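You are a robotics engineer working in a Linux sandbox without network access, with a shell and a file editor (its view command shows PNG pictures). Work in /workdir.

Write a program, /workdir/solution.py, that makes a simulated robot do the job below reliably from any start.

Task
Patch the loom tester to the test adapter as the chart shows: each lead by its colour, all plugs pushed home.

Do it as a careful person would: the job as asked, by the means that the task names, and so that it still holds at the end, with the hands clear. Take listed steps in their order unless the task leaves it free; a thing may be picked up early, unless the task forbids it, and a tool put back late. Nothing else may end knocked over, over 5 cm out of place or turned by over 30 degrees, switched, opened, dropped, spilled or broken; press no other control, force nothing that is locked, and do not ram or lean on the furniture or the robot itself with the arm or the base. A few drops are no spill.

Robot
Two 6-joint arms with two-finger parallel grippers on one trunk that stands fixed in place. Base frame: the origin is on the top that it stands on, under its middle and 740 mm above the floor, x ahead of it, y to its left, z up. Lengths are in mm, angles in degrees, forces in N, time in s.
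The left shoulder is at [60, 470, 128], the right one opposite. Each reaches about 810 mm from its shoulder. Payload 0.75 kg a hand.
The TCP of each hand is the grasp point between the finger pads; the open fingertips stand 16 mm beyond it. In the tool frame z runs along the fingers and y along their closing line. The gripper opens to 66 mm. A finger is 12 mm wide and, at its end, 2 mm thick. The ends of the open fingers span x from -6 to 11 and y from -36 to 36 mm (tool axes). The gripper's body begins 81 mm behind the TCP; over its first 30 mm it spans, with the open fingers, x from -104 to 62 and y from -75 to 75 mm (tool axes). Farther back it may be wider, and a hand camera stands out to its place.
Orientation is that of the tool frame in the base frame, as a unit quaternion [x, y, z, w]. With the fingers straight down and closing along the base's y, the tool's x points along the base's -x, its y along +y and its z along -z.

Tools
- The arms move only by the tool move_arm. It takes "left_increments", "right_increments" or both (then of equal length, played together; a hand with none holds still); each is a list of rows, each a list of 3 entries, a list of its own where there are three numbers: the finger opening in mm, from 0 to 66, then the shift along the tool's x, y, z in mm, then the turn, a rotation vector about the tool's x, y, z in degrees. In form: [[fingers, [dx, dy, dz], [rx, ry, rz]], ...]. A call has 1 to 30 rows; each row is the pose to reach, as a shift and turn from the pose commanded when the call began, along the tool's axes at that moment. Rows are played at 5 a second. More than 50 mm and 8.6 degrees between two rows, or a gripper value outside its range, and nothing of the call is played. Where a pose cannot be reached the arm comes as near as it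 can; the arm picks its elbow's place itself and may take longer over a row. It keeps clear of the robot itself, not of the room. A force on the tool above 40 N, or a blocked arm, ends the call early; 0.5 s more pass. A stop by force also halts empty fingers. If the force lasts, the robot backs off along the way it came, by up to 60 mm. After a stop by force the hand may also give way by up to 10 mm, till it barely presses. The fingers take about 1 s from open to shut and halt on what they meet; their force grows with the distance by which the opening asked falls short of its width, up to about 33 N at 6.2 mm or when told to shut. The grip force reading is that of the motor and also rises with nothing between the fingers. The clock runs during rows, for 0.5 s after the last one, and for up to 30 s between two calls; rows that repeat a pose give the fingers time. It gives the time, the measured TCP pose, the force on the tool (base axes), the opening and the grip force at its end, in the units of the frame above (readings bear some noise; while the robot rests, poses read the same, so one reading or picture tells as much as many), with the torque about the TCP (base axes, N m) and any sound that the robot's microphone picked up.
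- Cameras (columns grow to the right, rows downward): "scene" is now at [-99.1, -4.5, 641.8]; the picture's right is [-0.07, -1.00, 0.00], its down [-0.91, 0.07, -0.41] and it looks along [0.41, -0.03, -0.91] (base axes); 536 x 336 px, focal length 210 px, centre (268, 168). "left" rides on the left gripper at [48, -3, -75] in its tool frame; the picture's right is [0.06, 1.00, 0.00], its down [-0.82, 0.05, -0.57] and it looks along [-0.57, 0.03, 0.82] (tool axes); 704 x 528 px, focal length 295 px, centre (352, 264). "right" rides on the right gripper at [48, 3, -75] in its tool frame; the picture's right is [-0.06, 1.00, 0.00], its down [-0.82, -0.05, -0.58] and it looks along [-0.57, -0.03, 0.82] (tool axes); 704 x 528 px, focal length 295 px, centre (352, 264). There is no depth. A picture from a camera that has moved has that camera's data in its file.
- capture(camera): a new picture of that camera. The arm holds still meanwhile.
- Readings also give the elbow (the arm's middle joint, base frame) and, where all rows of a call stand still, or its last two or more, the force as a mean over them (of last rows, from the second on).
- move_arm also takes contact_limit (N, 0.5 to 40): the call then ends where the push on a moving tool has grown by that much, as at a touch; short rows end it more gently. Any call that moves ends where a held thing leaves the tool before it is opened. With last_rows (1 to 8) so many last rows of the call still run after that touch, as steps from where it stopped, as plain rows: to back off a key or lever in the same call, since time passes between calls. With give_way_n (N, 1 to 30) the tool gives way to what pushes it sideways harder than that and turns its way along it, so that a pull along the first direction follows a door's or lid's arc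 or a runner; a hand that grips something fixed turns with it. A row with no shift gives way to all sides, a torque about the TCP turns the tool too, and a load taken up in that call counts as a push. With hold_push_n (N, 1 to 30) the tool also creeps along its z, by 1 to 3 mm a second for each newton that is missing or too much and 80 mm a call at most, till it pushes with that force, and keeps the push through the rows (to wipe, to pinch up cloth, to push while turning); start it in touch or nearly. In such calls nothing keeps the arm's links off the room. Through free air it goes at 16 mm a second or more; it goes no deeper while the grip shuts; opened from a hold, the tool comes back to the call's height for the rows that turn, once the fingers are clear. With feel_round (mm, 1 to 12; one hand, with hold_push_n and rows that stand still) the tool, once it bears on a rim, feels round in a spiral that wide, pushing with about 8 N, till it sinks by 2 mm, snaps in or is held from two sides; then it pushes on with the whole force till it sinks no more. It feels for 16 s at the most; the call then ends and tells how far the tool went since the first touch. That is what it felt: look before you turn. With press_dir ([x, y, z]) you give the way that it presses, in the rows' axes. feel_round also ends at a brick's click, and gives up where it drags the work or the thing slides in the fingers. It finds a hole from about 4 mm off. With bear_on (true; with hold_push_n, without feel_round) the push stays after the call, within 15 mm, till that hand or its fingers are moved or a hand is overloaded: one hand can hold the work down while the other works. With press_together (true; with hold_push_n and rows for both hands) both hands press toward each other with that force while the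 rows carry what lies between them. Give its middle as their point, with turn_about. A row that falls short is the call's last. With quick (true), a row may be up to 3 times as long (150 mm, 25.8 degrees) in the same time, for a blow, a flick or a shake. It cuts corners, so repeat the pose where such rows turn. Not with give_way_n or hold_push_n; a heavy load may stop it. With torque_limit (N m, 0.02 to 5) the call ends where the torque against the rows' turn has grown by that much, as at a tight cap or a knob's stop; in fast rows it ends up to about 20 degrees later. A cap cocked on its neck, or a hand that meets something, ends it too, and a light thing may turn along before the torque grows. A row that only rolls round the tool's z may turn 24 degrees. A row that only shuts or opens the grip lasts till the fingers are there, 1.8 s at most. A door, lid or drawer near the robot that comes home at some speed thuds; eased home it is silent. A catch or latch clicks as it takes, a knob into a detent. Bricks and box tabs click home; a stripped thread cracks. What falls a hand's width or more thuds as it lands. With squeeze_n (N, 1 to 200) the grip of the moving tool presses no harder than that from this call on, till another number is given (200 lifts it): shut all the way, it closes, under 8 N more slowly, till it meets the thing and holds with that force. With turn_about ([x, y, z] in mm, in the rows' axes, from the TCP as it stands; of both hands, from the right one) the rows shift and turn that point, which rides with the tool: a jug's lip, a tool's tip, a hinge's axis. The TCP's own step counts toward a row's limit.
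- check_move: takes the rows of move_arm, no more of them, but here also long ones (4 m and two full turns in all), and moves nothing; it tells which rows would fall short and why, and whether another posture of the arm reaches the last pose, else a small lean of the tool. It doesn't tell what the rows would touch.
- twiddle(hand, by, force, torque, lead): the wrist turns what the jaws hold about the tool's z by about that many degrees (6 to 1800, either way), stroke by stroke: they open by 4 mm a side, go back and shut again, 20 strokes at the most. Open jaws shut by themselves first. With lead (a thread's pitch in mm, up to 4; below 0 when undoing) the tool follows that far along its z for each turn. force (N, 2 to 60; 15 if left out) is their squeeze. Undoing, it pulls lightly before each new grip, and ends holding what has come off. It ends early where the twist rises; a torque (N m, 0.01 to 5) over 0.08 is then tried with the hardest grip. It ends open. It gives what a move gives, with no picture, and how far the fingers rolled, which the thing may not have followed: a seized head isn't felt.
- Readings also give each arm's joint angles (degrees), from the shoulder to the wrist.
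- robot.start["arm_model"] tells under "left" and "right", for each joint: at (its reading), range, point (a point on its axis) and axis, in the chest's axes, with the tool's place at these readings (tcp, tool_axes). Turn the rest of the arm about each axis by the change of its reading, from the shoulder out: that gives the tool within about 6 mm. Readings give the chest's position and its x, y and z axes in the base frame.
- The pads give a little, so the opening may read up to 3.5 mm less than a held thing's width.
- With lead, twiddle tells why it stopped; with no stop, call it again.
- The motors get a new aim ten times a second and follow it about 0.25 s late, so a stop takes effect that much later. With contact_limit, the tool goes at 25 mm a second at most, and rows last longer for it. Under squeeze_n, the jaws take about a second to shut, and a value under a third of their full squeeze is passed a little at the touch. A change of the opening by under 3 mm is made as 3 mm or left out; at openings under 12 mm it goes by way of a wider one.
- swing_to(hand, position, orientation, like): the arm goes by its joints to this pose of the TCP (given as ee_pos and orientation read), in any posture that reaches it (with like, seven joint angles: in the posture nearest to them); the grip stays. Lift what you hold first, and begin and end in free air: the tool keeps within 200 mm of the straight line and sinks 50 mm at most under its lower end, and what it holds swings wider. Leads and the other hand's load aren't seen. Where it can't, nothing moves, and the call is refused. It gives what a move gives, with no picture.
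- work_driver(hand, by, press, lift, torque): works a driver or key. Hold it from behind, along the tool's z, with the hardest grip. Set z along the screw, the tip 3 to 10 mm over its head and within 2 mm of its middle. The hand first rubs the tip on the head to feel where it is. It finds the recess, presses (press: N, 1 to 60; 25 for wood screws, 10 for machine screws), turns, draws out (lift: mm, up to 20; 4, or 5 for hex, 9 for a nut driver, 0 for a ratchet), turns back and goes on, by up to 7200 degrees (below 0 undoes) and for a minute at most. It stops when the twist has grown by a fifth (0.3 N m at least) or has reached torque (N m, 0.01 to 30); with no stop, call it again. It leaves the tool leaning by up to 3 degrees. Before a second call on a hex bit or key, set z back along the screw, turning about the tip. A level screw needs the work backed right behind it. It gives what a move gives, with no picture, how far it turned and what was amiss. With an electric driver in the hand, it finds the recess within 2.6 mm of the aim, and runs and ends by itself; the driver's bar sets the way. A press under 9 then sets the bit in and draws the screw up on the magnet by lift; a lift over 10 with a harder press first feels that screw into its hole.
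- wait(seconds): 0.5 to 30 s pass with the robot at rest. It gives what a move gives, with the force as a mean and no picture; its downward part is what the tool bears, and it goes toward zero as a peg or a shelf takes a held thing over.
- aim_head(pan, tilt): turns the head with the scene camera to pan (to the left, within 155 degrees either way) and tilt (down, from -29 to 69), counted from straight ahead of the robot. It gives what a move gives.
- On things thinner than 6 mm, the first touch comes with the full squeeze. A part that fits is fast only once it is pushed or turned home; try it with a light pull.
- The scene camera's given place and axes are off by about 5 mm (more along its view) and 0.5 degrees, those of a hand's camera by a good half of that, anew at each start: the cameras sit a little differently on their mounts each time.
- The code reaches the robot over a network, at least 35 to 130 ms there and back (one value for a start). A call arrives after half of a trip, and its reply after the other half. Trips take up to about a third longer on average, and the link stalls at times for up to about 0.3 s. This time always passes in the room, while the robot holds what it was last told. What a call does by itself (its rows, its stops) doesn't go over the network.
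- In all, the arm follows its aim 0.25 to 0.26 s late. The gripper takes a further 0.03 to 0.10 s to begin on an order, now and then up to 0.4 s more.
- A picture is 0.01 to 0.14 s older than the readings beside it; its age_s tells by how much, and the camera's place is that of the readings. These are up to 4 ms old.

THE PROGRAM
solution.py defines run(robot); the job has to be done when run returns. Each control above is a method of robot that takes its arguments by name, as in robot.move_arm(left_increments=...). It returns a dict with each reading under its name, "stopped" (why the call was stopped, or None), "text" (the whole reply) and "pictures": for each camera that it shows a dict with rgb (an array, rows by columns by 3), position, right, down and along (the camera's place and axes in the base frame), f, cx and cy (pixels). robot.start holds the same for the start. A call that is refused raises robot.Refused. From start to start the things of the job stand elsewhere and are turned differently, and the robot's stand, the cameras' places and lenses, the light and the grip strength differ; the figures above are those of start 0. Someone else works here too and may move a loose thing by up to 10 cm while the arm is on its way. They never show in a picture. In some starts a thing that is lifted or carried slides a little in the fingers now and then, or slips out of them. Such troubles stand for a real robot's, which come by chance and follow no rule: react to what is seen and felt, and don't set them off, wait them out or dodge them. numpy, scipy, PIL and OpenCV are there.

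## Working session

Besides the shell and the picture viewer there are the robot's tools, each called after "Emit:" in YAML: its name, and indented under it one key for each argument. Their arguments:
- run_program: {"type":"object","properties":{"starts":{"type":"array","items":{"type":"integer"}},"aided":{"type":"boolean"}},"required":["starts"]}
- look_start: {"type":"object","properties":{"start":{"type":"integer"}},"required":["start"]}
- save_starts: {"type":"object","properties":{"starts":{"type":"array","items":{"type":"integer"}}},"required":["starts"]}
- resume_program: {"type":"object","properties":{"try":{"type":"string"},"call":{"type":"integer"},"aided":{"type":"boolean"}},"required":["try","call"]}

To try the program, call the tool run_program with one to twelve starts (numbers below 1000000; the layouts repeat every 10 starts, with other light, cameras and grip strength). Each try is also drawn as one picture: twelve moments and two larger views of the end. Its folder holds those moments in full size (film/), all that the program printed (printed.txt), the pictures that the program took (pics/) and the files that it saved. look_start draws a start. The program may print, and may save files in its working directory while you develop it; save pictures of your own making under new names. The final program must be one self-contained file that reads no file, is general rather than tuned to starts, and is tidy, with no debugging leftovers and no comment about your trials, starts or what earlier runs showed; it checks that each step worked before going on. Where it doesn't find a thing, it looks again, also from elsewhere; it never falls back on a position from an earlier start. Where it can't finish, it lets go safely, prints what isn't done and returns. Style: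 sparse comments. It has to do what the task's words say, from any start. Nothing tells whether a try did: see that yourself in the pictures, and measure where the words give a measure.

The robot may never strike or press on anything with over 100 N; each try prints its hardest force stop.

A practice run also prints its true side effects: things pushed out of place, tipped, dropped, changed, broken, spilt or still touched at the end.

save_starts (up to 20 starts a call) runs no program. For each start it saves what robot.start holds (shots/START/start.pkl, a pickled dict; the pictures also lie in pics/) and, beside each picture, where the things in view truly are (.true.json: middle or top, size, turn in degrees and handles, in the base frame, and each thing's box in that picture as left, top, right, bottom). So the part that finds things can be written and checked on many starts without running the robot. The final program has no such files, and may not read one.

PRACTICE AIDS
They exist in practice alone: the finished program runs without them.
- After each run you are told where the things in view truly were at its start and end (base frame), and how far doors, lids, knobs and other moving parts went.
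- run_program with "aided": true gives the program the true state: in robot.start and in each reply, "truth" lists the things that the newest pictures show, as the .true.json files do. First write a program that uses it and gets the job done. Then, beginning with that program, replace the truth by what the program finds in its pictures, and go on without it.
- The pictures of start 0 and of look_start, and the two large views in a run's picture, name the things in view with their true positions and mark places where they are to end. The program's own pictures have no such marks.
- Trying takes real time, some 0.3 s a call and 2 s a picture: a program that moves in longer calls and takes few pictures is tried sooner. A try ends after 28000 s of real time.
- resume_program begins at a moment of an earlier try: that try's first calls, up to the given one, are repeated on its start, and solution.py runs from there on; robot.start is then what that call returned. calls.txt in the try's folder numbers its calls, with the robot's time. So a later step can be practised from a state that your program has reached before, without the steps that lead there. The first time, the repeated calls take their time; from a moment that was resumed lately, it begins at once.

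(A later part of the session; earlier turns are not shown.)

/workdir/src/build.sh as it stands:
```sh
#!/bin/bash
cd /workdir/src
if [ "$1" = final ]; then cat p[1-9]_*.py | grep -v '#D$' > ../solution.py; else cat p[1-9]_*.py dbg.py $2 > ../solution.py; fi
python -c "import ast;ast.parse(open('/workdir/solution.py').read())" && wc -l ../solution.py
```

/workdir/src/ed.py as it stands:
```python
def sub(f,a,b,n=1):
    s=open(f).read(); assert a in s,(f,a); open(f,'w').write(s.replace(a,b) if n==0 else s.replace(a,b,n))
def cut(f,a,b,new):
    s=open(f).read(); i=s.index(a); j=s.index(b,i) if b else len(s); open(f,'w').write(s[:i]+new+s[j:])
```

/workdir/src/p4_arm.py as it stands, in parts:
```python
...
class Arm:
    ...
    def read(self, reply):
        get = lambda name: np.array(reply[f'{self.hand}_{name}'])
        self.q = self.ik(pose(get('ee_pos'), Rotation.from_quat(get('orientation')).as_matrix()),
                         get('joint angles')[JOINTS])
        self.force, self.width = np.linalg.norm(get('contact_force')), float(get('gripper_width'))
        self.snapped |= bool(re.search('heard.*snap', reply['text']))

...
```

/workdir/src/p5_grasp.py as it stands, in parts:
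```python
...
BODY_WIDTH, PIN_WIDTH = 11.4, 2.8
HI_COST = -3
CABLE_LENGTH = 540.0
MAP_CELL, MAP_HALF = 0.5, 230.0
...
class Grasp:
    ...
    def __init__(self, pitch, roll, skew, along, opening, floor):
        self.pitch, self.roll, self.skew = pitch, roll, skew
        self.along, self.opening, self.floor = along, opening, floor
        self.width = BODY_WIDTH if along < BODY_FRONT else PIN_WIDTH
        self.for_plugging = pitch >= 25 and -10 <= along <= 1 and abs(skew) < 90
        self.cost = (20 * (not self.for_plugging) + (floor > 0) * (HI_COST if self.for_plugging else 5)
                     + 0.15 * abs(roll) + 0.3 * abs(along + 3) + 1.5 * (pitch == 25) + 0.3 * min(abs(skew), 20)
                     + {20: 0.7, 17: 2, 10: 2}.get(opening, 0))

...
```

```bash
cd /workdir/src && cat p6_job.py
```

```text
# ---------------------------------------------------------------- the job

SAFE_HEIGHT = 115.0
CLEAR_HEIGHT = 170.0
CARRY_HEIGHT = 75.0
PIN_LENGTH = PIN_TIP - BODY_FRONT


def facing(box, socket, gap):
    """Frame of a plug whose pin ends this far in front of a socket."""
    return frame(on(box, SOCKETS[socket] + (PIN_TIP + gap) * X), -box[:3, 0])


def rise(arm):
    T = arm.T
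    if T[2, 3] < SAFE_HEIGHT - 10:
        up = Z - T[2, 1] * T[:3, 1]
        arm.go(moved(T, up / up[2] * (SAFE_HEIGHT - T[2, 3])), step=25, learn=False)


def view_from(arm, x, y, z, yaw, pitch):
    """A picture with the fingers open; y and yaw are mirrored for the right arm."""
    arm.opening = WIDE
    arm.travel(pose([x, arm.side * y, z], tool(arm.side * yaw, pitch)))
    if arm.width < WIDE - 2:
        arm.fingers(WIDE)
    return arm.look()


def parking(arm):
    return pose([280, arm.side * 330, 200], tool(-45 * arm.side, 30))


def table_area(arm, view):
    y = view.T[1, 3]
    return (80, y - 260), (370, y + 260)


SURVEY = ((225, 200, 170, 0, 35), (270, 280, 170, 0, 30), (250, 250, 150, -90, 30),
          (280, 360, 130, -90, 30), (230, 300, 115, -90, 30))
MORE_SURVEY = ((260, 120, 190, 0, 35), (310, 200, 190, 0, 30), (200, 140, 160, -60, 25), (290, 140, 150, -90, 20),
               (250, 380, 190, -45, 25))


def set_up(panel):
    """Calibrate the arm, find its box and read the labels."""
    arm, views = panel.arm, []

    def add(*place):
        view = view_from(arm, *place)
        view.row = find_socket_row(view)
        view.plugs = []
        for colour, F, score in find_plugs(view, *table_area(arm, view), COLOURS):
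            if score > 1.13:
                F, quality = fit_plug(view, F, (5, 5, 25, 10, 4))
                if quality > 0.65:
                    view.plugs.append((colour, F, view.px(on(F, PLUG_ENDS))))
        views.append(view)

    for place in SURVEY:
        add(*place)
    for place in MORE_SURVEY:
        if all(v.row is None for v in views):
            add(*place)
    box = calibrate(arm, views)
    for out, aside, height, pitch in ((120, 20, 110, 50), (80, -20, 80, 30), (110, 0, 130, 35), (100, 10, 100, 40)):
        if sum(v.row is not None for v in views) < 3:
            x, y, _ = on(box, [out, arm.side * aside, 0])
            add(x, arm.side * y, height, arm.side * heading(box), pitch)
    rise(arm)
    panel.box = calibrate(arm, views)
    panel.labels, match = max((read_socket_labels(v, panel.box) for v in views if v.row is not None),
                              key=lambda reading: reading[1])
    note('labels', panel.labels, match) #D
    if match < 0.55:
        raise Trouble(f'the labels of the {arm.hand} box cannot be read')
    for view in views:
        note_plugs(panel, view)


def chart_links(panels):
    for x, y, z, yaw, pitch in ((270, 100, 250, 15, 76), (250, 200, 260, 25, 74), (270, 20, 260, 5, 76),
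                                (240, 150, 320, 15, 66), (300, 280, 280, 35, 76)):
        for panel in panels:
            arm = panel.arm
            try:
                arm.swing(pose([x, arm.side * y, z], tool(arm.side * yaw, pitch)))
            except arm.robot.Refused:
                continue
            arm.fingers(WIDE)
            links = read_chart(arm.look())
            arm.swing(parking(arm))
            if links:
                return links
    raise Trouble('the chart cannot be read')


def note_plugs(panel, view, sought=None, area=None):
    """Update where the loose plugs of this side lie; gives the merit of each one seen."""
    merits = {}
    for colour, F, merit in lying_plugs(view, *(area or table_area(panel.arm, view)), panel.pending()):
        if merit > merits.get(colour, 1.35 if colour == sought else 1.8) and panel.arm.side * F[1, 3] > -40:
            panel.lying[colour], merits[colour] = F, merit
    note('plugs', {c: (*panel.lying[c][:2, 3], heading(panel.lying[c]), m) for c, m in merits.items()}) #D
    return merits


def search(panel, colour):
    doubtful = []
    for place in SURVEY + MORE_SURVEY:
        view = view_from(panel.arm, *place)
        merit = note_plugs(panel, view, colour).get(colour, 0)
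        if merit > 1.7:
            return
        if merit:
            doubtful.append((merit, panel.lying[colour]))
    if not doubtful:
        panel.lying.pop(colour, None)
        raise Trouble(f'the {colour} plug is not found')
    panel.lying[colour] = max(doubtful, key=lambda d: d[0])[1]


def hover(panel, colour):
    """Look straight down on a loose plug; gives that view."""
    arm = panel.arm
    for attempt in range(5):
        if colour not in panel.lying:
            search(panel, colour)
        F = panel.lying[colour]
        yaw = (arm.side * (heading(F) - 180) + 200) % 360 - 200
        yaw -= 180 * (yaw > 90)
        x, y, _ = F[:3, 3] + 15 * rot(Z, arm.side * yaw)[:, 0]
        view = view_from(arm, x, arm.side * y, SAFE_HEIGHT, yaw, 25)
        seen = note_plugs(panel, view, colour, (F[:2, 3] - 130, F[:2, 3] + 130))
        if colour not in seen:
            del panel.lying[colour]
            continue
        d = difference(F, panel.lying[colour])
        if np.linalg.norm(d[:2]) < 20 and abs(d[5]) < 30:
            return view
    raise Trouble(f'the {colour} plug is not seen from close by')


def take(panel, colour, grasp):
    """Shut the fingers on a lying plug and lift it a little; gives its frame in the tool's."""
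    arm, F = panel.arm, panel.lying[colour]
    T, up = grasp.pose(F)
    arm.opening = grasp.opening
    arm.go(moved(T, up * 95))
    arm.settle(moved(T, up * 20), tolerance=1.5, step=20)
    near, quality = fit_plug(arm.look(), F, (3, 3, 1, 4, 1.5), reaches=(8, 5, 3, 2))
    note('near', difference(F, near), quality) #D
    if quality < 0.35 or np.linalg.norm(near[:2, 3] - F[:2, 3]) > 6:
        raise Trouble(f'the {colour} plug is not where it was')
    T, up = grasp.pose(near)
    arm.settle(moved(T, up * 7), tolerance=0.8, step=6)
    arm.go(T, step=3, learn=False)
    note('down', difference(T, arm.T)) #D
    arm.opening = grasp.width + 2.6
    T = grasp.pose(near, grasp.width)[0]
    arm.go(moved(T, -1.5 * up * (grasp.floor == 0)), learn=False)
    arm.fingers(0.0)
    arm.fingers(0.0)
    note('shut', difference(T, arm.T), arm.width) #D
    if not arm.grips(grasp.width):
        raise Trouble(f'the fingers did not shut on the {colour} plug alone')
    return grasp.held(near), up


def check_grip(arm):
    if not arm.grips(BODY_WIDTH):
        raise Trouble('the plug has slipped from the fingers')


def let_go(arm, height):
    """Open, and draw the fingers back along themselves so that no lead stays hooked on them."""
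    arm.relax()
    arm.fingers(20.0)
    T = moved(arm.T, 8 * Z)
    arm.go(T, moved(T, T[:3, 2] * (height - T[2, 3]) / T[2, 2]), step=20, learn=False)


def move_aside(panel, colour, shift, up):
    arm, T = panel.arm, panel.arm.T
    arm.go(moved(T, 14 * up), moved(T, shift + 14 * Z), moved(T, shift + Z), step=10, learn=False)
    let_go(arm, CLEAR_HEIGHT)
    panel.lying[colour] = moved(panel.lying[colour], shift)


def put_down(panel, colour, held):
    """Lay a held plug on the table, well in front of the box."""
    arm = panel.arm
    plug = arm.T @ held
    out, across, _ = on(inverse(panel.box), plug[:3, 3])
    shift = panel.box[:3, 0] * max(120 - out, 0)
    arm.go(moved(arm.T, panel.box[:3, 0] * max(50 - out, 0)), step=10, learn=False)
    for turn in (60, 30, 0):
        place = pose(np.r_[(plug[:3, 3] + shift)[:2], RADIUS], rot(Z, 180 - turn * arm.side))
        T = place @ inverse(held)
        if arm.reaches(T) and arm.reaches(moved(T, 60 * Z)):
            break
    T = moved(T, Z * (3 - min(on(T, np.vstack([finger_points(12), HAND_BODY]))[:, 2].min(), 0)))
    arm.go(moved(arm.T, 25 * Z), moved(T, 60 * Z), T, step=15, learn=False)
    let_go(arm, CLEAR_HEIGHT)
    panel.lying[colour] = place


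def plug_in_hand(arm, view, held):
    """Where the held plug really is. It is taken to have slid or tipped only where that fits clearly better."""
    F = arm.T @ held
    pad = on(inverse(held), PAD)[0]

    def fit(along, tilt, sigma):
        start = shift_plug(frame(F[:3, 3], F[:3, 0]), np.array([along, 0, -9 * np.radians(tilt), 0, tilt]))
        return fit_plug(view, start, sigma, reaches=(6, 4, 2, 2), hidden=(pad - along - 8, pad - along + 7))

    best, quality = fit(0, 0, (2, 1, 0.1, 2, 0.3))
    note('inhand', inverse(F)[:3] @ best[:, 3], difference(F, best)[3:], quality) #D
    if quality < 0.8:
        slides = (0,) if quality > 0.55 else (0, -5, 5, -10, 10)
        other, other_quality = max((fit(along, tilt, (2, 1, 1, 2, 6)) for along in slides for tilt in (0, -10, 10, -18, 18)),
                                   key=lambda result: result[1])
        tipped = abs(other[2, 0] - F[2, 0]) > np.radians(7)
        if other_quality > quality + (0.08 if tipped else 0.18):
            best, quality = other, other_quality
            note('inhand wide', inverse(F)[:3] @ best[:, 3], difference(F, best)[3:], quality) #D
    if quality < 0.4:
        raise Trouble('the plug is not seen in the fingers')
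    return inverse(arm.T) @ best


def line_up(panel, colour, held):
    """Bring the pin in front of its socket by eye; gives the box and the plug as seen from there."""
    arm, box, socket = panel.arm, panel.box, panel.socket[colour]
    free = [k for k in panel.free_sockets() if abs(k - socket) <= 2]
    for _ in range(4):
        goal = facing(box, socket, 17) @ inverse(held)
        arm.settle(goal, tolerance=1.5)
        check_grip(arm)
        view = arm.look()
        held = plug_in_hand(arm, view, held)
        pitch = np.degrees(np.arctan2(held[2, 0], held[0, 0]))
        if not (13 < pitch < 46 and -15 < on(inverse(held), PAD)[0] < 5):
            raise Trouble('the plug sits badly in the fingers')
        seen, share = fit_box(view, panel.box, free)
        note('rings', difference(panel.box, seen), on(seen, SOCKETS[socket]) - on(panel.box, SOCKETS[socket]), share, 'pitch', pitch) #D
        if share.max() > 0.4:
            box = seen
        d = difference(goal, facing(box, socket, 17) @ inverse(held))
        if np.linalg.norm(d[:3]) < 4 and np.linalg.norm(d[3:]) < 4:
            break
    return box, held


def pin_place(arm, box, socket, held):
    """The pin's tip from the mouth of the socket; x is below zero inside it."""
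    return on(inverse(box) @ arm.T @ held, PIN_TIP * X) - SOCKETS[socket]


def enter(arm, box, socket, held):
    """Slide the pin in gently; whether it found the hole."""
    for depth in (5, 9, 13):
        arm.go(facing(box, socket, -depth) @ inverse(held), step=4, learn=False)
        tip = pin_place(arm, box, socket, held)
        note('enter', depth, tip, arm.force) #D
        if arm.snapped or tip[0] < -4.5:
            return True
        if depth >= 9 and tip[0] > -3:
            break
    return False


def push(arm, box, socket, held):
    """Push along the pin with growing force, twisting it to and fro; whether the plug snapped in."""
    for force in (6, 10, 11, 12, 13, 15, 17, 19, 21, 21):
        gap, past_catch = pin_place(arm, box, socket, held)[0], arm.snapped
        if not past_catch and (arm.force > 35 or gap < -PIN_LENGTH - 4):
            break
        goals = [facing(box, socket, gap - 1) @ pose(0, rot(X, twist)) @ inverse(held)
                 for twist in ((7, -7, 0) if force > 6 or past_catch else (0,))]
        try:
            arm.press(goals, held[:3, 3], -(13 if past_catch else force) * box[:3, 0])
        except Stopped:
            break
        note('push', force, pin_place(arm, box, socket, held), difference(goals[-1], arm.T)[3:], STATE['F'][arm.hand], arm.snapped and not past_catch) #D
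        if past_catch:
            break
    return arm.snapped


def plug_in(panel, colour, held):
    """Find the socket's hole with the pin, and push the plug in; whether it snapped."""
    arm, socket = panel.arm, panel.socket[colour]
    arm.snapped = False
    for aside, lift in ((0, 0), (0, 2.5), (0, -2.5), (0, 5), (0, -5), (2.5, 0), (-2.5, 0)):
        box, held = line_up(panel, colour, held)
        aimed = moved(box, box[:3, :3] @ [0, aside, lift])
        arm.settle(facing(aimed, socket, 4) @ inverse(held), step=6)
        check_grip(arm)
        note('aimed', aside, lift, (arm.T @ held)[:3, 3]) #D
        if enter(arm, aimed, socket, held):
            return push(arm, box, socket, held)
        arm.go(facing(aimed, socket, 6) @ inverse(held), step=6, learn=False)
    raise Trouble(f'the {colour} plug does not find its socket')


def standing_out(panel, view, colour):
    """How far a plug stands out of its socket, or None where it is not there."""
    socket, mask = panel.socket[colour], view.masks()[colour]
    fits = [fit_plug(view, facing(panel.box, socket, out - PIN_LENGTH), (3, 1.5, 1.5, 3, 3),
                     reaches=(4, 3, 2, 2), hidden=(10, 40)) for out in (0, 4, 8, 12)]
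    F, quality = max(fits, key=lambda fit: fit[1])
    body = on(F, grid(np.arange(-16, 10.0), np.arange(-3, 3.1), 4))
    share = sample(mask, view.px(body)).mean()
    out = on(inverse(panel.box), F[:3, 3]) - SOCKETS[socket] - BODY_FRONT * X
    note('seat', colour, out, quality, share) #D
    return out[0] if quality > 0.4 and share > 0.4 and abs(out[1]) < 5 else None


def inspect(panel, colour):
    """Look at a socket from above, from several places if the plug is not seen in it."""
    arm = panel.arm
    for out, aside in ((75, 0), (95, 20), (60, -20)):
        x, y, _ = on(panel.box, SOCKETS[panel.socket[colour]] + [out, aside, 0])
        view = view_from(arm, x, arm.side * y, SAFE_HEIGHT, arm.side * heading(panel.box), 30)
        gap = standing_out(panel, view, colour)
        if gap is not None:
            break
    note_plugs(panel, view)
    return gap


def push_again(panel, colour, gap):
    """Take a plug that stands out of its socket by the back of its body and push it home."""
    arm, socket = panel.arm, panel.socket[colour]
    F = facing(panel.box, socket, gap - PIN_LENGTH)
    lying = moved(F, (RADIUS - F[2, 3]) * Z)
    held = Grasp(30, 0, 0, -10, 20, 0).held(lying)
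    T = F @ inverse(held)
    arm.opening = 20.0
    arm.go(moved(T, 55 * Z))
    arm.settle(moved(T, 12 * Z))
    arm.settle(T, step=5)
    arm.fingers(0.0)
    arm.fingers(0.0)
    check_grip(arm)
    arm.snapped = False
    snapped = push(arm, panel.box, socket, held)
    let_go(arm, SAFE_HEIGHT)
    return snapped


def confirm(panel, colour, snapped):
    """See that a plug is home, and push it again where it is not."""
    panel.home.discard(colour)
    for pushes in range(4):
        gap = inspect(panel, colour)
        if gap is None:
            panel.seated.remove(colour)
            raise Trouble('it is not in its socket')
        if (snapped or pushes) and gap < 1.8:
            panel.home.add(colour)
            return
        if pushes < 3:
            snapped = push_again(panel, colour, max(gap, 0))
    raise Trouble('it does not go home')


def shaded(panel, colour):
    """Loose plugs that would lie under this one once it is in."""
    near = lambda p: p[0] < 70 and abs(p[1]) < 55
    return [c for c in panel.pending() if c != colour and c in panel.lying
            and near(on(inverse(panel.box), panel.lying[c][:3, 3]) - SOCKETS[panel.socket[colour]])]


def carry(panel, colour, held, up, pull):
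    """Lift a plug, draw its lead outward by pull, and bring it above its socket."""
    arm, outward = panel.arm, panel.box[:3, 0]
    lifted = moved(arm.T, up * (CARRY_HEIGHT - RADIUS))
    out = on(inverse(panel.box), (lifted @ held)[:3, 3])[0]
    clear = moved(lifted, outward * max((110 if pull else 60) - out, 0))
    arm.go(lifted, clear, moved(clear, arm.side * pull * Y), step=15, learn=False)
    check_grip(arm)
    above = moved(facing(panel.box, panel.socket[colour], 30), (CARRY_HEIGHT - SOCKET_HEIGHT) * Z)
    arm.go(above @ inverse(held), step=25)
    check_grip(arm)


def handle(panel, other, colour, failed, to_move):
    """One go at a loose plug: plug it in, or else lay it where it is easier to take."""
    arm = panel.arm
    view = hover(panel, colour)
    arm.swing(arm.T)
    F = panel.lying[colour]
    clutter = Clutter(view, F, colour)
    grasp = panel.plan_grasp(F, clutter, failed, to_move)
    pull = min(other.overreach(colour), max(380 - abs(F[1, 3]), 0))
    failed.append(grasp)
    held, up = take(panel, colour, grasp)
    if pull:
        other.lying[colour] = moved(other.lying[colour], arm.side * pull * Y)
    if to_move or not grasp.for_plugging:
        anchor = on(other.box, SOCKETS[other.socket[colour]] + 70 * X) if colour in other.seated else None
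        move_aside(panel, colour, panel.free_place(clutter, pull, anchor), up)
        failed.clear()
        return
    try:
        carry(panel, colour, held, up, pull)
        snapped = plug_in(panel, colour, held)
    except Trouble:
        if arm.width > PIN_WIDTH:
            put_down(panel, colour, held)
        else:
            del panel.lying[colour]
        raise
    del panel.lying[colour]
    panel.seated.add(colour)
    let_go(arm, SAFE_HEIGHT)
    confirm(panel, colour, snapped)


def urgency(panel, other, colour):
    """Cost of plugging this end next: it should neither bury loose plugs nor drag its other end."""
    socket = on(panel.box, SOCKETS[panel.socket[colour]])
    cost = 100 * len(shaded(panel, colour))
    if colour not in other.seated:
        cost += 150 * (panel.overreach(colour) > 0)
    cost += 8 * sum(abs(F[1, 3]) < abs(socket[1]) + 20 for c, F in panel.lying.items() if c != colour)
    if colour in panel.lying:
        out, across, _ = on(inverse(panel.box), panel.lying[colour][:3, 3])
        cost += out / 20 - 30 * (out < 70 and abs(across) < 160)
    if colour in other.seated:
        cost -= 20
    elif colour in other.lying:
        span = np.linalg.norm(on(other.lying[colour], -PIN_TIP * X) - socket - 70 * panel.box[:3, 0])
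        cost += max(span + 60 - CABLE_LENGTH, 0) / 5
    return cost


def recover(arm):
    try:
        arm.opening = min(arm.width + 7, WIDE)
        arm.play([arm.aim] * 3)
        rise(arm)
        arm.swing(arm.T)
    except Exception as trouble:
        print(trouble)


def patch(panels):
    tries = {(p, c): 0 for p in panels for c in COLOURS}
    failed = {key: [] for key in tries}
    checks, active = 0, None
    while True:
        options = [(urgency(p, o, c) + 12 * tries[p, c], i, c) for i, (p, o) in enumerate((panels, panels[::-1]))
                   for c in p.pending() if tries[p, c] < 10]
        note('options', sorted(options)[:4]) #D
        if not options:
            checks += 1
            if checks > 3 or final_check(panels):
                return
            continue
        _, i, colour = min(options)
        panel, other = panels[i], panels[1 - i]
        blockers = [c for c in shaded(panel, colour) if tries[panel, c] < 4]
        colour = blockers[0] if blockers else colour
        tries[panel, colour] += 1
        note('=== next', panel.arm.hand, colour, blockers, other.overreach(colour)) #D
        try:
            if active not in (None, panel):
                active.arm.travel(parking(active.arm))
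            active = panel
            handle(panel, other, colour, failed[panel, colour], bool(blockers))
        except Exception as trouble:
            print(f'{colour} plug, {panel.arm.hand} side: {trouble}')
            isinstance(trouble, Trouble) or print(traceback.format_exc()) #D
            recover(panel.arm)


def final_check(panels):
    """Whether all plugs that went in are still home."""
    good = True
    for panel in panels:
        panel.arm.travel(parking(panel.arm))
    for panel in panels:
        for colour in sorted(panel.seated, key=panel.socket.get):
            try:
                confirm(panel, colour, colour in panel.home)
            except Exception as trouble:
                print(f'{colour} plug, {panel.arm.hand} side: {trouble}')
                recover(panel.arm)
                good = False
        panel.arm.travel(parking(panel.arm))
    return good


def run(robot):
    panels = [Panel(Arm(robot, hand)) for hand in ('left', 'right')]
    try:
        for panel in panels:
            panel.arm.swing(parking(panel.arm))
        links = chart_links(panels)
        print('Chart:', ', '.join(f'{a} {colour} {b}' for colour, (a, b) in links.items()))
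        for panel in panels:
            set_up(panel)
            panel.arm.travel(parking(panel.arm))
            panel.socket = {c: panel.labels.index(name) for c in COLOURS for name in links[c] if name in panel.labels}
        if set(panels[0].labels) == set(panels[1].labels):
            raise Trouble('the tester and the adapter cannot be told apart')
        patch(panels)
    except Exception as trouble:
        print('Giving up:', trouble)
        print(traceback.format_exc()) #D
        for panel in panels:
            recover(panel.arm)
    missing = [f'{colour} ({panel.arm.hand} box)' for panel in panels for colour in COLOURS
               if colour not in panel.home]
    print('Not plugged in: ' + ', '.join(missing) if missing else 'All ten plugs are home.')
```

```bash
cd /workdir/src && cat dbg.py && cat ../dev/dig.py && python - <<'E'
exec(open('ed.py').read())
sub('p5_grasp.py','HI_COST = -3\n','')
sub('p5_grasp.py','(HI_COST if self.for_plugging else 5)','(12 if self.for_plugging else 5)')
E
./build.sh
```

```text
import pickle, time, traceback
np.set_printoptions(suppress=True, linewidth=220, precision=1)
LOG = []; STATE = {'n': 0, 'truth': None, 't': 0}
def fmt(a):
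    if isinstance(a, (float, np.floating)): return f'{a:.2f}'
    if isinstance(a, dict): return '{' + ' '.join(f'{k}:{fmt(v)}' for k, v in a.items()) + '}'
    if isinstance(a, (list, tuple)): return '(' + ' '.join(fmt(v) for v in a) + ')'
    return str(a)
def note(*a):
    print(f'[{STATE["n"]}#{STATE.get("pic")}]', *map(fmt, a))
    if a[0] in ('aimed', 'inhand', 'near', 'shut') and STATE['truth'] and STATE.get('colour'):
        for t in STATE['truth']:
            if t['name'] == STATE['colour'] + ' plug' and t['centre'][1] * STATE['side'] > 0: print('      truth', t['centre'], t['tilt'])
    if a[0] == '=== next': STATE['colour'] = a[2]; STATE['side'] = 1 if a[1] == 'left' else -1
class Spy:
    def __init__(s, r): s._r = r; s.start = r.start; s.Refused = r.Refused
    def __getattr__(s, name):
        f = getattr(s._r, name)
        def call(**k):
            STATE['n'] += 1; STATE['pic'] = STATE.get('pic', -1) + (name == 'capture')
            r = f(**k)
            if r.get('truth'): STATE['truth'] = r['truth']
            if 'left_contact_force' in r: STATE['F'] = {h: np.array(r[h + '_contact_force']) for h in ('left', 'right')}
            STATE['t'] = r.get('time_s', STATE['t'])
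            for l in r.get('text', '').split('\n'):
                if any(w in l for w in ('heard', 'short', 'stop', 'reach', 'clear')) and name != 'check_move' and 'so far' not in l: print(f'   [{STATE["n"]}] {name}:', l[:110])
            return r
        return call
_look = Arm.look
def look(self):
    v = _look(self)
    LOG.append(dict(n=STATE['n'], hand=self.hand, who=traceback.extract_stack()[-2].name + '/' + traceback.extract_stack()[-3].name, T=v.T.copy(), q=v.q, tool=self.T, f=v.f, centre=v.centre, truth=STATE['truth'], colour=STATE.get('colour'), width=self.width))
    return v
Arm.look = look
def spy_on(name):
    f = globals()[name]
    def g(*a, **k):
        keep = [x.copy() if isinstance(x, np.ndarray) else x if isinstance(x, (str, int, float)) or isinstance(x, (list, tuple)) and all(isinstance(y, int) for y in x) else None for x in a]
        e = dict(fn=name, n=STATE['n'], args=keep); LOG.append(e)
        r = f(*a, **k); e['result'] = r
        return r
    globals()[name] = g
for _n in ('plug_in_hand', 'fit_box', 'push', 'calibrate'): spy_on(_n)
_run = run
def run(robot):
    t = time.process_time()
    try: _run(Spy(robot))
    except Exception: traceback.print_exc(); print(traceback.format_exc())
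    pickle.dump(LOG, open('log.pkl', 'wb'))
    print('calls', STATE['n'], 'robot s', STATE['t'], 'cpu', round(time.process_time() - t))
    print(' ' * 2600)
import sys,re,glob
for d in sys.argv[1:]:
  for f in sorted(glob.glob(f'/workdir/runs/{d}*/printed.txt')):
    out=[];cur=None
    def flush():
        if cur: out.append(cur)
    for l in open(f):
        l=l.rstrip()
        m=re.match(r'\[(\d+)#(\d+)\] (.*)',l)
        if m:
            b=m.group(3)
            if b.startswith('=== next'):
                flush(); w=b.split(); cur=f"{m.group(1)}:{w[2][0].upper()}{w[3][:3]}"+('*' if w[4]!='()' else '')+(f' pull{float(w[-1]):.0f}' if float(w[-1]) else ''); force=0
            elif cur is None: continue
            elif b.startswith('grasp'):
                g=dict(re.findall(r'(\w+):([-\w.]+)',b)); 
                if float(g['cost'])>0: cur+=f" g({g['pitch']},{g['roll']},{g['skew']},{g['along']},{g['opening']}{',hi' if g['floor']!='0' else ''})"
            elif b.startswith('place'): cur+=' move'+b[b.index(' ',7):].replace(' ',',').replace(',','(',1)
            elif b.startswith('aimed') and b.split()[1:3]!=['0','0']: cur+=' miss'
            elif b.startswith('push') and b.endswith('True'): cur+=' F'+b.split()[1]
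            elif b.startswith('push 6') and ' F' in cur or b.startswith('push 6') and 'seat' in cur: cur+=' again'
            elif b.startswith('seat'):
                x=float(re.search(r'\[ *([-\d.]+)',b).group(1)); q=float(b.split()[-2]); sh=float(b.split()[-1])
                if abs(x)>1.5 or q<.6 or sh<.6: cur+=f' seat({x},{q},{sh})'
            elif b.startswith('inhand wide'): cur+=' wide'
            elif b.startswith('options ()'): flush(); cur='final'
        elif 'side:' in l and cur: cur+=' !!'+l.split('side: ')[1][:70]
        elif 'pop' in l and cur: cur+=' POP'
        elif 'heard' in l and 'snap' not in l and cur: cur+=' '+l.split('heard: ')[1]
        elif 'stopped in' in l and cur: cur+=' STOP'
        elif l.startswith(('All ten','Not plugged','Giving','calls','Traceback')): flush(); cur=None; out.append(l)
    print(f.split('/')[-2],' | '.join(out))
1443 ../solution.py
```

Emit:
run_program:
  starts: [100,101,102,103,104,105,106,107,108,109]
  aided: false

```text
start 100: the program ran to its end; ended at 591 s after 406 calls; force stops 0; side effects: none; picture: runs/022_start100/film.png
truly, at the start (base frame, mm): red patch lead middle [161.0, -136.0, 2.0]; red plug middle [208.0, -428.0, 7.0], turned 179.0 degrees; yellow patch lead middle [137.0, -54.0, 3.0]; yellow plug middle [129.0, -352.0, 6.0], turned -2.0 degrees; yellow plug middle [148.0, 245.0, 6.0], turned 178.0 degrees; green patch lead middle [187.0, -85.0, 4.0]; green plug middle [161.0, -382.0, 6.0], turned -9.0 degrees; green plug middle [207.0, 213.0, 7.0], turned 161.0 degrees; blue patch lead middle [313.0, -60.0, 2.0]; blue plug middle [320.0, -359.0, 7.0], turned 0.0 degrees; blue plug middle [306.0, 239.0, 7.0], turned -178.0 degrees; black patch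 lead middle [206.0, 58.0, 2.0]; black plug middle [248.0, -238.0, 7.0], turned -170.0 degrees; black plug middle [163.0, 354.0, 7.0], turned 8.0 degrees
truly, at the end (base frame, mm): red patch lead middle [228.0, -39.0, 16.0]; red plug middle [123.0, -260.0, 45.0], turned -92.0 degrees; red plug middle [123.0, 140.0, 45.0], turned -89.0 degrees; yellow patch lead middle [211.0, -13.0, 15.0]; yellow plug middle [123.0, -220.0, 45.0], turned 90.0 degrees; yellow plug middle [123.0, 220.0, 45.0], turned 90.0 degrees; green patch lead middle [241.0, -43.0, 18.0]; green plug middle [123.0, -180.0, 45.0], turned -89.0 degrees; green plug middle [123.0, 100.0, 45.0], turned 89.0 degrees; blue patch lead middle [244.0, 59.0, 24.0]; blue plug middle [123.0, -140.0, 45.0], turned 110.0 degrees; blue plug middle [123.0, 260.0, 45.0], turned 91.0 degrees; black patch lead middle [261.0, 52.0, 17.0]; black plug middle [123.0, -100.0, 45.0], turned 98.0 degrees; black plug middle [123.0, 180.0, 45.0], turned 90.0 degrees

start 101: the program ran to its end; ended at 678 s after 423 calls; force stops 0; side effects: none; picture: runs/022_start101/film.png
truly, at the start (base frame, mm): red patch lead middle [277.0, -59.0, 2.0]; red plug middle [291.0, -358.0, 7.0], turned 2.0 degrees; red plug middle [263.0, 239.0, 7.0], turned -175.0 degrees; yellow patch lead middle [150.0, 48.0, 3.0]; yellow plug middle [173.0, 346.0, 6.0], turned 175.0 degrees; green patch lead middle [206.0, -142.0, 3.0]; green plug middle [199.0, -441.0, 6.0], turned 179.0 degrees; green plug middle [246.0, 152.0, 6.0], turned -18.0 degrees; blue patch lead middle [315.0, 87.0, 2.0]; blue plug middle [314.0, -212.0, 7.0], turned -1.0 degrees; blue plug middle [315.0, 386.0, 7.0], turned -180.0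 degrees; black patch lead middle [186.0, -22.0, 2.0]; black plug middle [159.0, -320.0, 7.0], turned -25.0 degrees; black plug middle [214.0, 275.0, 7.0], turned -7.0 degrees
truly, at the end (base frame, mm): red patch lead middle [243.0, -60.0, 22.0]; red plug middle [123.0, -260.0, 45.0], turned 88.0 degrees; red plug middle [123.0, 140.0, 45.0], turned 89.0 degrees; yellow patch lead middle [216.0, -13.0, 18.0]; yellow plug middle [123.0, -220.0, 45.0], turned -90.0 degrees; yellow plug middle [123.0, 220.0, 45.0], turned -90.0 degrees; green patch lead middle [259.0, -39.0, 16.0]; green plug middle [123.0, -180.0, 45.0], turned 91.0 degrees; green plug middle [123.0, 100.0, 45.0], turned 89.0 degrees; blue patch lead middle [243.0, 62.0, 21.0]; blue plug middle [123.0, -140.0, 45.0], turned 88.0 degrees; blue plug middle [123.0, 260.0, 45.0], turned -88.0 degrees; black patch lead middle [218.0, 12.0, 15.0]; black plug middle [123.0, -100.0, 45.0], turned -91.0 degrees; black plug middle [123.0, 180.0, 45.0], turned 90.0 degrees

start 102: the program ran to its end; ended at 654 s after 424 calls; force stops 0; side effects: none; picture: runs/022_start102/film.png
truly, at the start (base frame, mm): red patch lead middle [244.0, -39.0, 2.0]; red plug middle [243.0, -338.0, 7.0], turned 0.0 degrees; red plug middle [246.0, 260.0, 7.0], turned -178.0 degrees; yellow patch lead middle [124.0, 44.0, 3.0]; yellow plug middle [112.0, 343.0, 6.0], turned -178.0 degrees; green patch lead middle [194.0, -46.0, 2.0]; green plug middle [197.0, -345.0, 7.0], turned -4.0 degrees; green plug middle [192.0, 253.0, 7.0], turned 0.0 degrees; blue patch lead middle [309.0, 28.0, 2.0]; blue plug middle [310.0, -271.0, 7.0], turned -1.0 degrees; blue plug middle [309.0, 327.0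, 7.0], turned -180.0 degrees; black patch lead middle [288.0, -73.0, 2.0]; black plug middle [293.0, -372.0, 7.0], turned -177.0 degrees; black plug middle [282.0, 226.0, 7.0], turned 1.0 degrees
truly, at the end (base frame, mm): red patch lead middle [234.0, -52.0, 17.0]; red plug middle [123.0, -260.0, 45.0], turned 90.0 degrees; red plug middle [123.0, 140.0, 45.0], turned -88.0 degrees; yellow patch lead middle [224.0, -1.0, 17.0]; yellow plug middle [123.0, -220.0, 45.0], turned 87.0 degrees; yellow plug middle [123.0, 220.0, 45.0], turned -89.0 degrees; green patch lead middle [249.0, -18.0, 19.0]; green plug middle [123.0, -180.0, 45.0], turned 90.0 degrees; green plug middle [123.0, 100.0, 45.0], turned -89.0 degrees; blue patch lead middle [236.0, 44.0, 18.0]; blue plug middle [123.0, -140.0, 45.0], turned 108.0 degrees; blue plug middle [123.0, 260.0, 45.0], turned 88.0 degrees; black patch lead middle [266.0, 38.0, 18.0]; black plug middle [123.0, -100.0, 45.0], turned 92.0 degrees; black plug middle [123.0, 180.0, 45.0], turned 89.0 degrees

start 103: the program ran to its end; ended at 689 s after 463 calls; force stops 0; side effects: none; picture: runs/022_start103/film.png
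truly, at the start (base frame, mm): red patch lead middle [266.0, -63.0, 3.0]; red plug middle [248.0, -362.0, 6.0], turned 176.0 degrees; red plug middle [287.0, 235.0, 7.0], turned 1.0 degrees; yellow patch lead middle [142.0, -38.0, 4.0]; yellow plug middle [132.0, -333.0, 6.0], turned -4.0 degrees; yellow plug middle [155.0, 256.0, 6.0], turned -176.0 degrees; green patch lead middle [191.0, -124.0, 3.0]; green plug middle [210.0, -415.0, 6.0], turned -168.0 degrees; blue patch lead middle [292.0, 24.0, 2.0]; blue plug middle [321.0, -273.0, 7.0], turned 5.0 degrees; blue plug middle [261.0, 322.0, 7.0], turned -175.0 degrees; black patch lead middle [175.0, 127.0, 3.0]; black plug middle [198.0, 420.0, 7.0], turned 4.0 degrees
truly, at the end (base frame, mm): red patch lead middle [242.0, -58.0, 18.0]; red plug middle [123.0, -260.0, 45.0], turned 90.0 degrees; red plug middle [123.0, 140.0, 45.0], turned 89.0 degrees; yellow patch lead middle [229.0, -1.0, 22.0]; yellow plug middle [123.0, -220.0, 45.0], turned 90.0 degrees; yellow plug middle [123.0, 220.0, 45.0], turned 91.0 degrees; green patch lead middle [246.0, -12.0, 18.0]; green plug middle [123.0, -180.0, 45.0], turned -91.0 degrees; green plug middle [123.0, 100.0, 45.0], turned -89.0 degrees; blue patch lead middle [243.0, 52.0, 20.0]; blue plug middle [123.0, -140.0, 45.0], turned 91.0 degrees; blue plug middle [123.0, 260.0, 45.0], turned 91.0 degrees; black patch lead middle [241.0, 21.0, 19.0]; black plug middle [123.0, -100.0, 45.0], turned 90.0 degrees; black plug middle [123.0, 180.0, 45.0], turned 90.0 degrees

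start 104: the program ran to its end; ended at 606 s after 423 calls; force stops 0; side effects: none; picture: runs/022_start104/film.png
truly, at the start (base frame, mm): red patch lead middle [248.0, -151.0, 2.0]; red plug middle [225.0, -449.0, 7.0], turned -4.0 degrees; red plug middle [271.0, 148.0, 7.0], turned -7.0 degrees; yellow patch lead middle [158.0, 70.0, 3.0]; yellow plug middle [159.0, -228.0, 6.0], turned 0.0 degrees; yellow plug middle [153.0, 369.0, 6.0], turned -178.0 degrees; green patch lead middle [185.0, -55.0, 4.0]; green plug middle [174.0, -350.0, 6.0], turned -177.0 degrees; green plug middle [206.0, 240.0, 6.0], turned 3.0 degrees; blue patch lead middle [311.0, 67.0, 2.0]; blue plug middle [308.0, -232.0, 7.0], turned -2.0 degrees; blue plug middle [315.0, 366.0, 7.0], turned 179.0 degrees; black patch lead middle [188.0, -62.0, 4.0]; black plug middle [223.0, -359.0, 6.0], turned -175.0 degrees
truly, at the end (base frame, mm): red patch lead middle [243.0, -61.0, 22.0]; red plug middle [123.0, -260.0, 45.0], turned -95.0 degrees; red plug middle [123.0, 140.0, 45.0], turned 93.0 degrees; yellow patch lead middle [224.0, -1.0, 17.0]; yellow plug middle [123.0, -220.0, 45.0], turned -91.0 degrees; yellow plug middle [123.0, 220.0, 45.0], turned -90.0 degrees; green patch lead middle [259.0, -21.0, 17.0]; green plug middle [123.0, -180.0, 45.0], turned 91.0 degrees; green plug middle [123.0, 100.0, 45.0], turned -89.0 degrees; blue patch lead middle [244.0, 60.0, 23.0]; blue plug middle [123.0, -140.0, 45.0], turned 92.0 degrees; blue plug middle [123.0, 260.0, 45.0], turned 89.0 degrees; black patch lead middle [257.0, 18.0, 15.0]; black plug middle [123.0, -100.0, 45.0], turned 91.0 degrees; black plug middle [123.0, 180.0, 45.0],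 turned -88.0 degrees

start 105: the program ran to its end; ended at 739 s after 505 calls; force stops 1, the hardest at 48 N; side effects: none; picture: runs/022_start105/film.png
truly, at the start (base frame, mm): red patch lead middle [254.0, -86.0, 3.0]; red plug middle [258.0, -384.0, 6.0], turned 177.0 degrees; red plug middle [300.0, 204.0, 7.0], turned -19.0 degrees; yellow patch lead middle [121.0, -24.0, 3.0]; green patch lead middle [168.0, -46.0, 2.0]; green plug middle [150.0, -345.0, 7.0], turned 177.0 degrees; green plug middle [186.0, 252.0, 7.0], turned -4.0 degrees; blue patch lead middle [287.0, 73.0, 2.0]; blue plug middle [292.0, -224.0, 7.0], turned 178.0 degrees; blue plug middle [274.0, 371.0, 7.0], turned -179.0 degrees; black patch lead middle [148.0, 58.0, 3.0]; black plug middle [148.0, -241.0, 6.0], turned 0.0 degrees; black plug middle [157.0, 356.0, 6.0], turned 177.0 degrees
truly, at the end (base frame, mm): red patch lead middle [242.0, -54.0, 22.0]; red plug middle [123.0, -260.0, 45.0], turned 89.0 degrees; red plug middle [123.0, 140.0, 45.0], turned 88.0 degrees; yellow patch lead middle [224.0, 2.0, 19.0]; yellow plug middle [123.0, -220.0, 45.0], turned -90.0 degrees; yellow plug middle [123.0, 220.0, 45.0], turned -90.0 degrees; green patch lead middle [252.0, -6.0, 20.0]; green plug middle [123.0, -180.0, 45.0], turned -91.0 degrees; green plug middle [123.0, 100.0, 45.0], turned -88.0 degrees; blue patch lead middle [241.0, 57.0, 21.0]; blue plug middle [123.0, -140.0, 45.0], turned -100.0 degrees; blue plug middle [123.0, 260.0, 45.0], turned 88.0 degrees; black patch lead middle [243.0, 38.0, 19.0]; black plug middle [123.0, -100.0, 45.0], turned -90.0 degrees; black plug middle [123.0, 180.0, 45.0], turned -90.0 degrees

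start 106: the program ran to its end; ended at 676 s after 445 calls; force stops 0; side effects: none; picture: runs/022_start106/film.png
truly, at the start (base frame, mm): red patch lead middle [262.0, -65.0, 2.0]; red plug middle [260.0, -364.0, 7.0], turned -1.0 degrees; red plug middle [264.0, 234.0, 7.0], turned -179.0 degrees; yellow patch lead middle [151.0, 75.0, 3.0]; yellow plug middle [141.0, -222.0, 6.0], turned 0.0 degrees; yellow plug middle [156.0, 371.0, 6.0], turned -179.0 degrees; green patch lead middle [169.0, -108.0, 3.0]; green plug middle [217.0, -402.0, 6.0], turned 8.0 degrees; blue patch lead middle [313.0, 8.0, 2.0]; blue plug middle [322.0, -291.0, 7.0], turned 1.0 degrees; blue plug middle [304.0, 306.0, 7.0], turned -178.0 degrees; black patch lead middle [280.0, 28.0, 2.0]; black plug middle [288.0, -271.0, 7.0], turned -176.0 degrees; black plug middle [271.0, 327.0, 7.0], turned 1.0 degrees
truly, at the end (base frame, mm): red patch lead middle [243.0, -55.0, 19.0]; red plug middle [123.0, -260.0, 45.0], turned 91.0 degrees; red plug middle [123.0, 140.0, 45.0], turned 88.0 degrees; yellow patch lead middle [223.0, 0.0, 18.0]; yellow plug middle [123.0, -220.0, 45.0], turned -91.0 degrees; yellow plug middle [123.0, 220.0, 45.0], turned -90.0 degrees; green patch lead middle [254.0, -43.0, 16.0]; green plug middle [123.0, -180.0, 45.0], turned -92.0 degrees; green plug middle [123.0, 100.0, 45.0], turned 90.0 degrees; blue patch lead middle [244.0, 58.0, 21.0]; blue plug middle [123.0, -140.0, 45.0], turned 100.0 degrees; blue plug middle [123.0, 260.0, 45.0], turned 93.0 degrees; black patch lead middle [267.0, 48.0, 19.0]; black plug middle [123.0, -100.0, 45.0], turned 91.0 degrees; black plug middle [123.0, 180.0, 45.0], turned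 -88.0 degrees

start 107: the program ran to its end; ended at 612 s after 429 calls; force stops 0; side effects: none; picture: runs/022_start107/film.png
truly, at the start (base frame, mm): red patch lead middle [256.0, -59.0, 3.0]; red plug middle [240.0, -358.0, 6.0], turned -2.0 degrees; red plug middle [264.0, 239.0, 6.0], turned 177.0 degrees; yellow patch lead middle [125.0, -32.0, 3.0]; green patch lead middle [247.0, -72.0, 2.0]; green plug middle [285.0, -366.0, 6.0], turned -180.0 degrees; green plug middle [237.0, 223.0, 7.0], turned -10.0 degrees; blue patch lead middle [303.0, 18.0, 2.0]; blue plug middle [312.0, -280.0, 7.0], turned -180.0 degrees; blue plug middle [293.0, 317.0, 7.0], turned -177.0 degrees; black patch lead middle [196.0, 83.0, 4.0]; black plug middle [295.0, -177.0, 8.0], turned -148.0 degrees; black plug middle [214.0, 376.0, 6.0], turned -8.0 degrees
truly, at the end (base frame, mm): red patch lead middle [244.0, -61.0, 19.0]; red plug middle [123.0, -260.0, 45.0], turned 91.0 degrees; red plug middle [123.0, 140.0, 45.0], turned 89.0 degrees; yellow patch lead middle [219.0, -2.0, 17.0]; yellow plug middle [123.0, -220.0, 45.0], turned -90.0 degrees; yellow plug middle [123.0, 220.0, 45.0], turned -90.0 degrees; green patch lead middle [251.0, -56.0, 18.0]; green plug middle [123.0, -180.0, 45.0], turned 91.0 degrees; green plug middle [123.0, 100.0, 45.0], turned 89.0 degrees; blue patch lead middle [245.0, 55.0, 21.0]; blue plug middle [123.0, -140.0, 45.0], turned -99.0 degrees; blue plug middle [123.0, 260.0, 45.0], turned 91.0 degrees; black patch lead middle [259.0, 63.0, 17.0]; black plug middle [123.0, -100.0, 45.0], turned 95.0 degrees; black plug middle [123.0, 180.0, 45.0], turned 90.0 degrees

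start 108: the program ran to its end; ended at 683 s after 469 calls; force stops 4, the hardest at 58 N; side effects: none; picture: runs/022_start108/film.png
truly, at the start (base frame, mm): red patch lead middle [137.0, -71.0, 2.0]; red plug middle [158.0, -370.0, 7.0], turned 4.0 degrees; yellow patch lead middle [140.0, -22.0, 3.0]; yellow plug middle [153.0, 273.0, 6.0], turned 6.0 degrees; green patch lead middle [208.0, -91.0, 3.0]; green plug middle [224.0, -390.0, 7.0], turned -175.0 degrees; green plug middle [179.0, 205.0, 7.0], turned 33.0 degrees; blue patch lead middle [187.0, 129.0, 3.0]; blue plug middle [228.0, 425.0, 7.0], turned 176.0 degrees; black patch lead middle [181.0, 1.0, 3.0]; black plug middle [164.0, -297.0, 7.0], turned -4.0 degrees; black plug middle [196.0, 300.0, 7.0], turned -180.0 degrees
truly, at the end (base frame, mm): red patch lead middle [241.0, -59.0, 20.0]; red plug middle [123.0, -260.0, 45.0], turned -88.0 degrees; red plug middle [123.0, 140.0, 45.0], turned -90.0 degrees; yellow patch lead middle [187.0, 14.0, 22.0]; yellow plug middle [123.0, -220.0, 45.0], turned 90.0 degrees; yellow plug middle [123.0, 220.0, 45.0], turned 90.0 degrees; green patch lead middle [253.0, -39.0, 17.0]; green plug middle [123.0, -180.0, 45.0], turned 90.0 degrees; green plug middle [123.0, 100.0, 45.0], turned -89.0 degrees; blue patch lead middle [242.0, 59.0, 18.0]; blue plug middle [123.0, -140.0, 45.0], turned 89.0 degrees; blue plug middle [123.0, 260.0, 45.0], turned 89.0 degrees; black patch lead middle [253.0, 10.0, 19.0]; black plug middle [123.0, -100.0, 45.0], turned -91.0 degrees; black plug middle [123.0, 180.0, 45.0], turned 90.0 degrees

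start 109: the program ran to its end; ended at 620 s after 411 calls; force stops 0; side effects: none; picture: runs/022_start109/film.png
truly, at the start (base frame, mm): red patch lead middle [213.0, -107.0, 4.0]; red plug middle [162.0, -379.0, 7.0], turned -170.0 degrees; red plug middle [211.0, 150.0, 7.0], turned 36.0 degrees; yellow patch lead middle [138.0, -19.0, 3.0]; yellow plug middle [141.0, -318.0, 6.0], turned 2.0 degrees; green patch lead middle [189.0, 26.0, 2.0]; green plug middle [176.0, -271.0, 7.0], turned 170.0 degrees; green plug middle [194.0, 325.0, 7.0], turned -2.0 degrees; blue patch lead middle [286.0, -28.0, 2.0]; blue plug middle [287.0, -327.0, 7.0], turned -1.0 degrees; blue plug middle [285.0, 271.0, 7.0], turned -179.0 degrees; black patch lead middle [259.0, 49.0, 2.0]; black plug middle [243.0, -249.0, 7.0], turned -179.0 degrees; black plug middle [276.0, 348.0, 7.0], turned -3.0 degrees
truly, at the end (base frame, mm): red patch lead middle [225.0, -69.0, 17.0]; red plug middle [123.0, -260.0, 45.0], turned -89.0 degrees; red plug middle [123.0, 140.0, 45.0], turned -89.0 degrees; yellow patch lead middle [175.0, -5.0, 22.0]; yellow plug middle [123.0, -220.0, 45.0], turned -91.0 degrees; yellow plug middle [123.0, 220.0, 45.0], turned -90.0 degrees; green patch lead middle [200.0, 18.0, 27.0]; green plug middle [123.0, -180.0, 45.0], turned -91.0 degrees; green plug middle [123.0, 100.0, 45.0], turned 91.0 degrees; blue patch lead middle [242.0, 64.0, 17.0]; blue plug middle [123.0, -140.0, 45.0], turned -91.0 degrees; blue plug middle [123.0, 260.0, 45.0], turned 92.0 degrees; black patch lead middle [242.0, 73.0, 17.0]; black plug middle [123.0, -100.0, 45.0], turned -91.0 degrees; black plug middle [123.0, 180.0, 45.0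], turned 89.0 degrees
```

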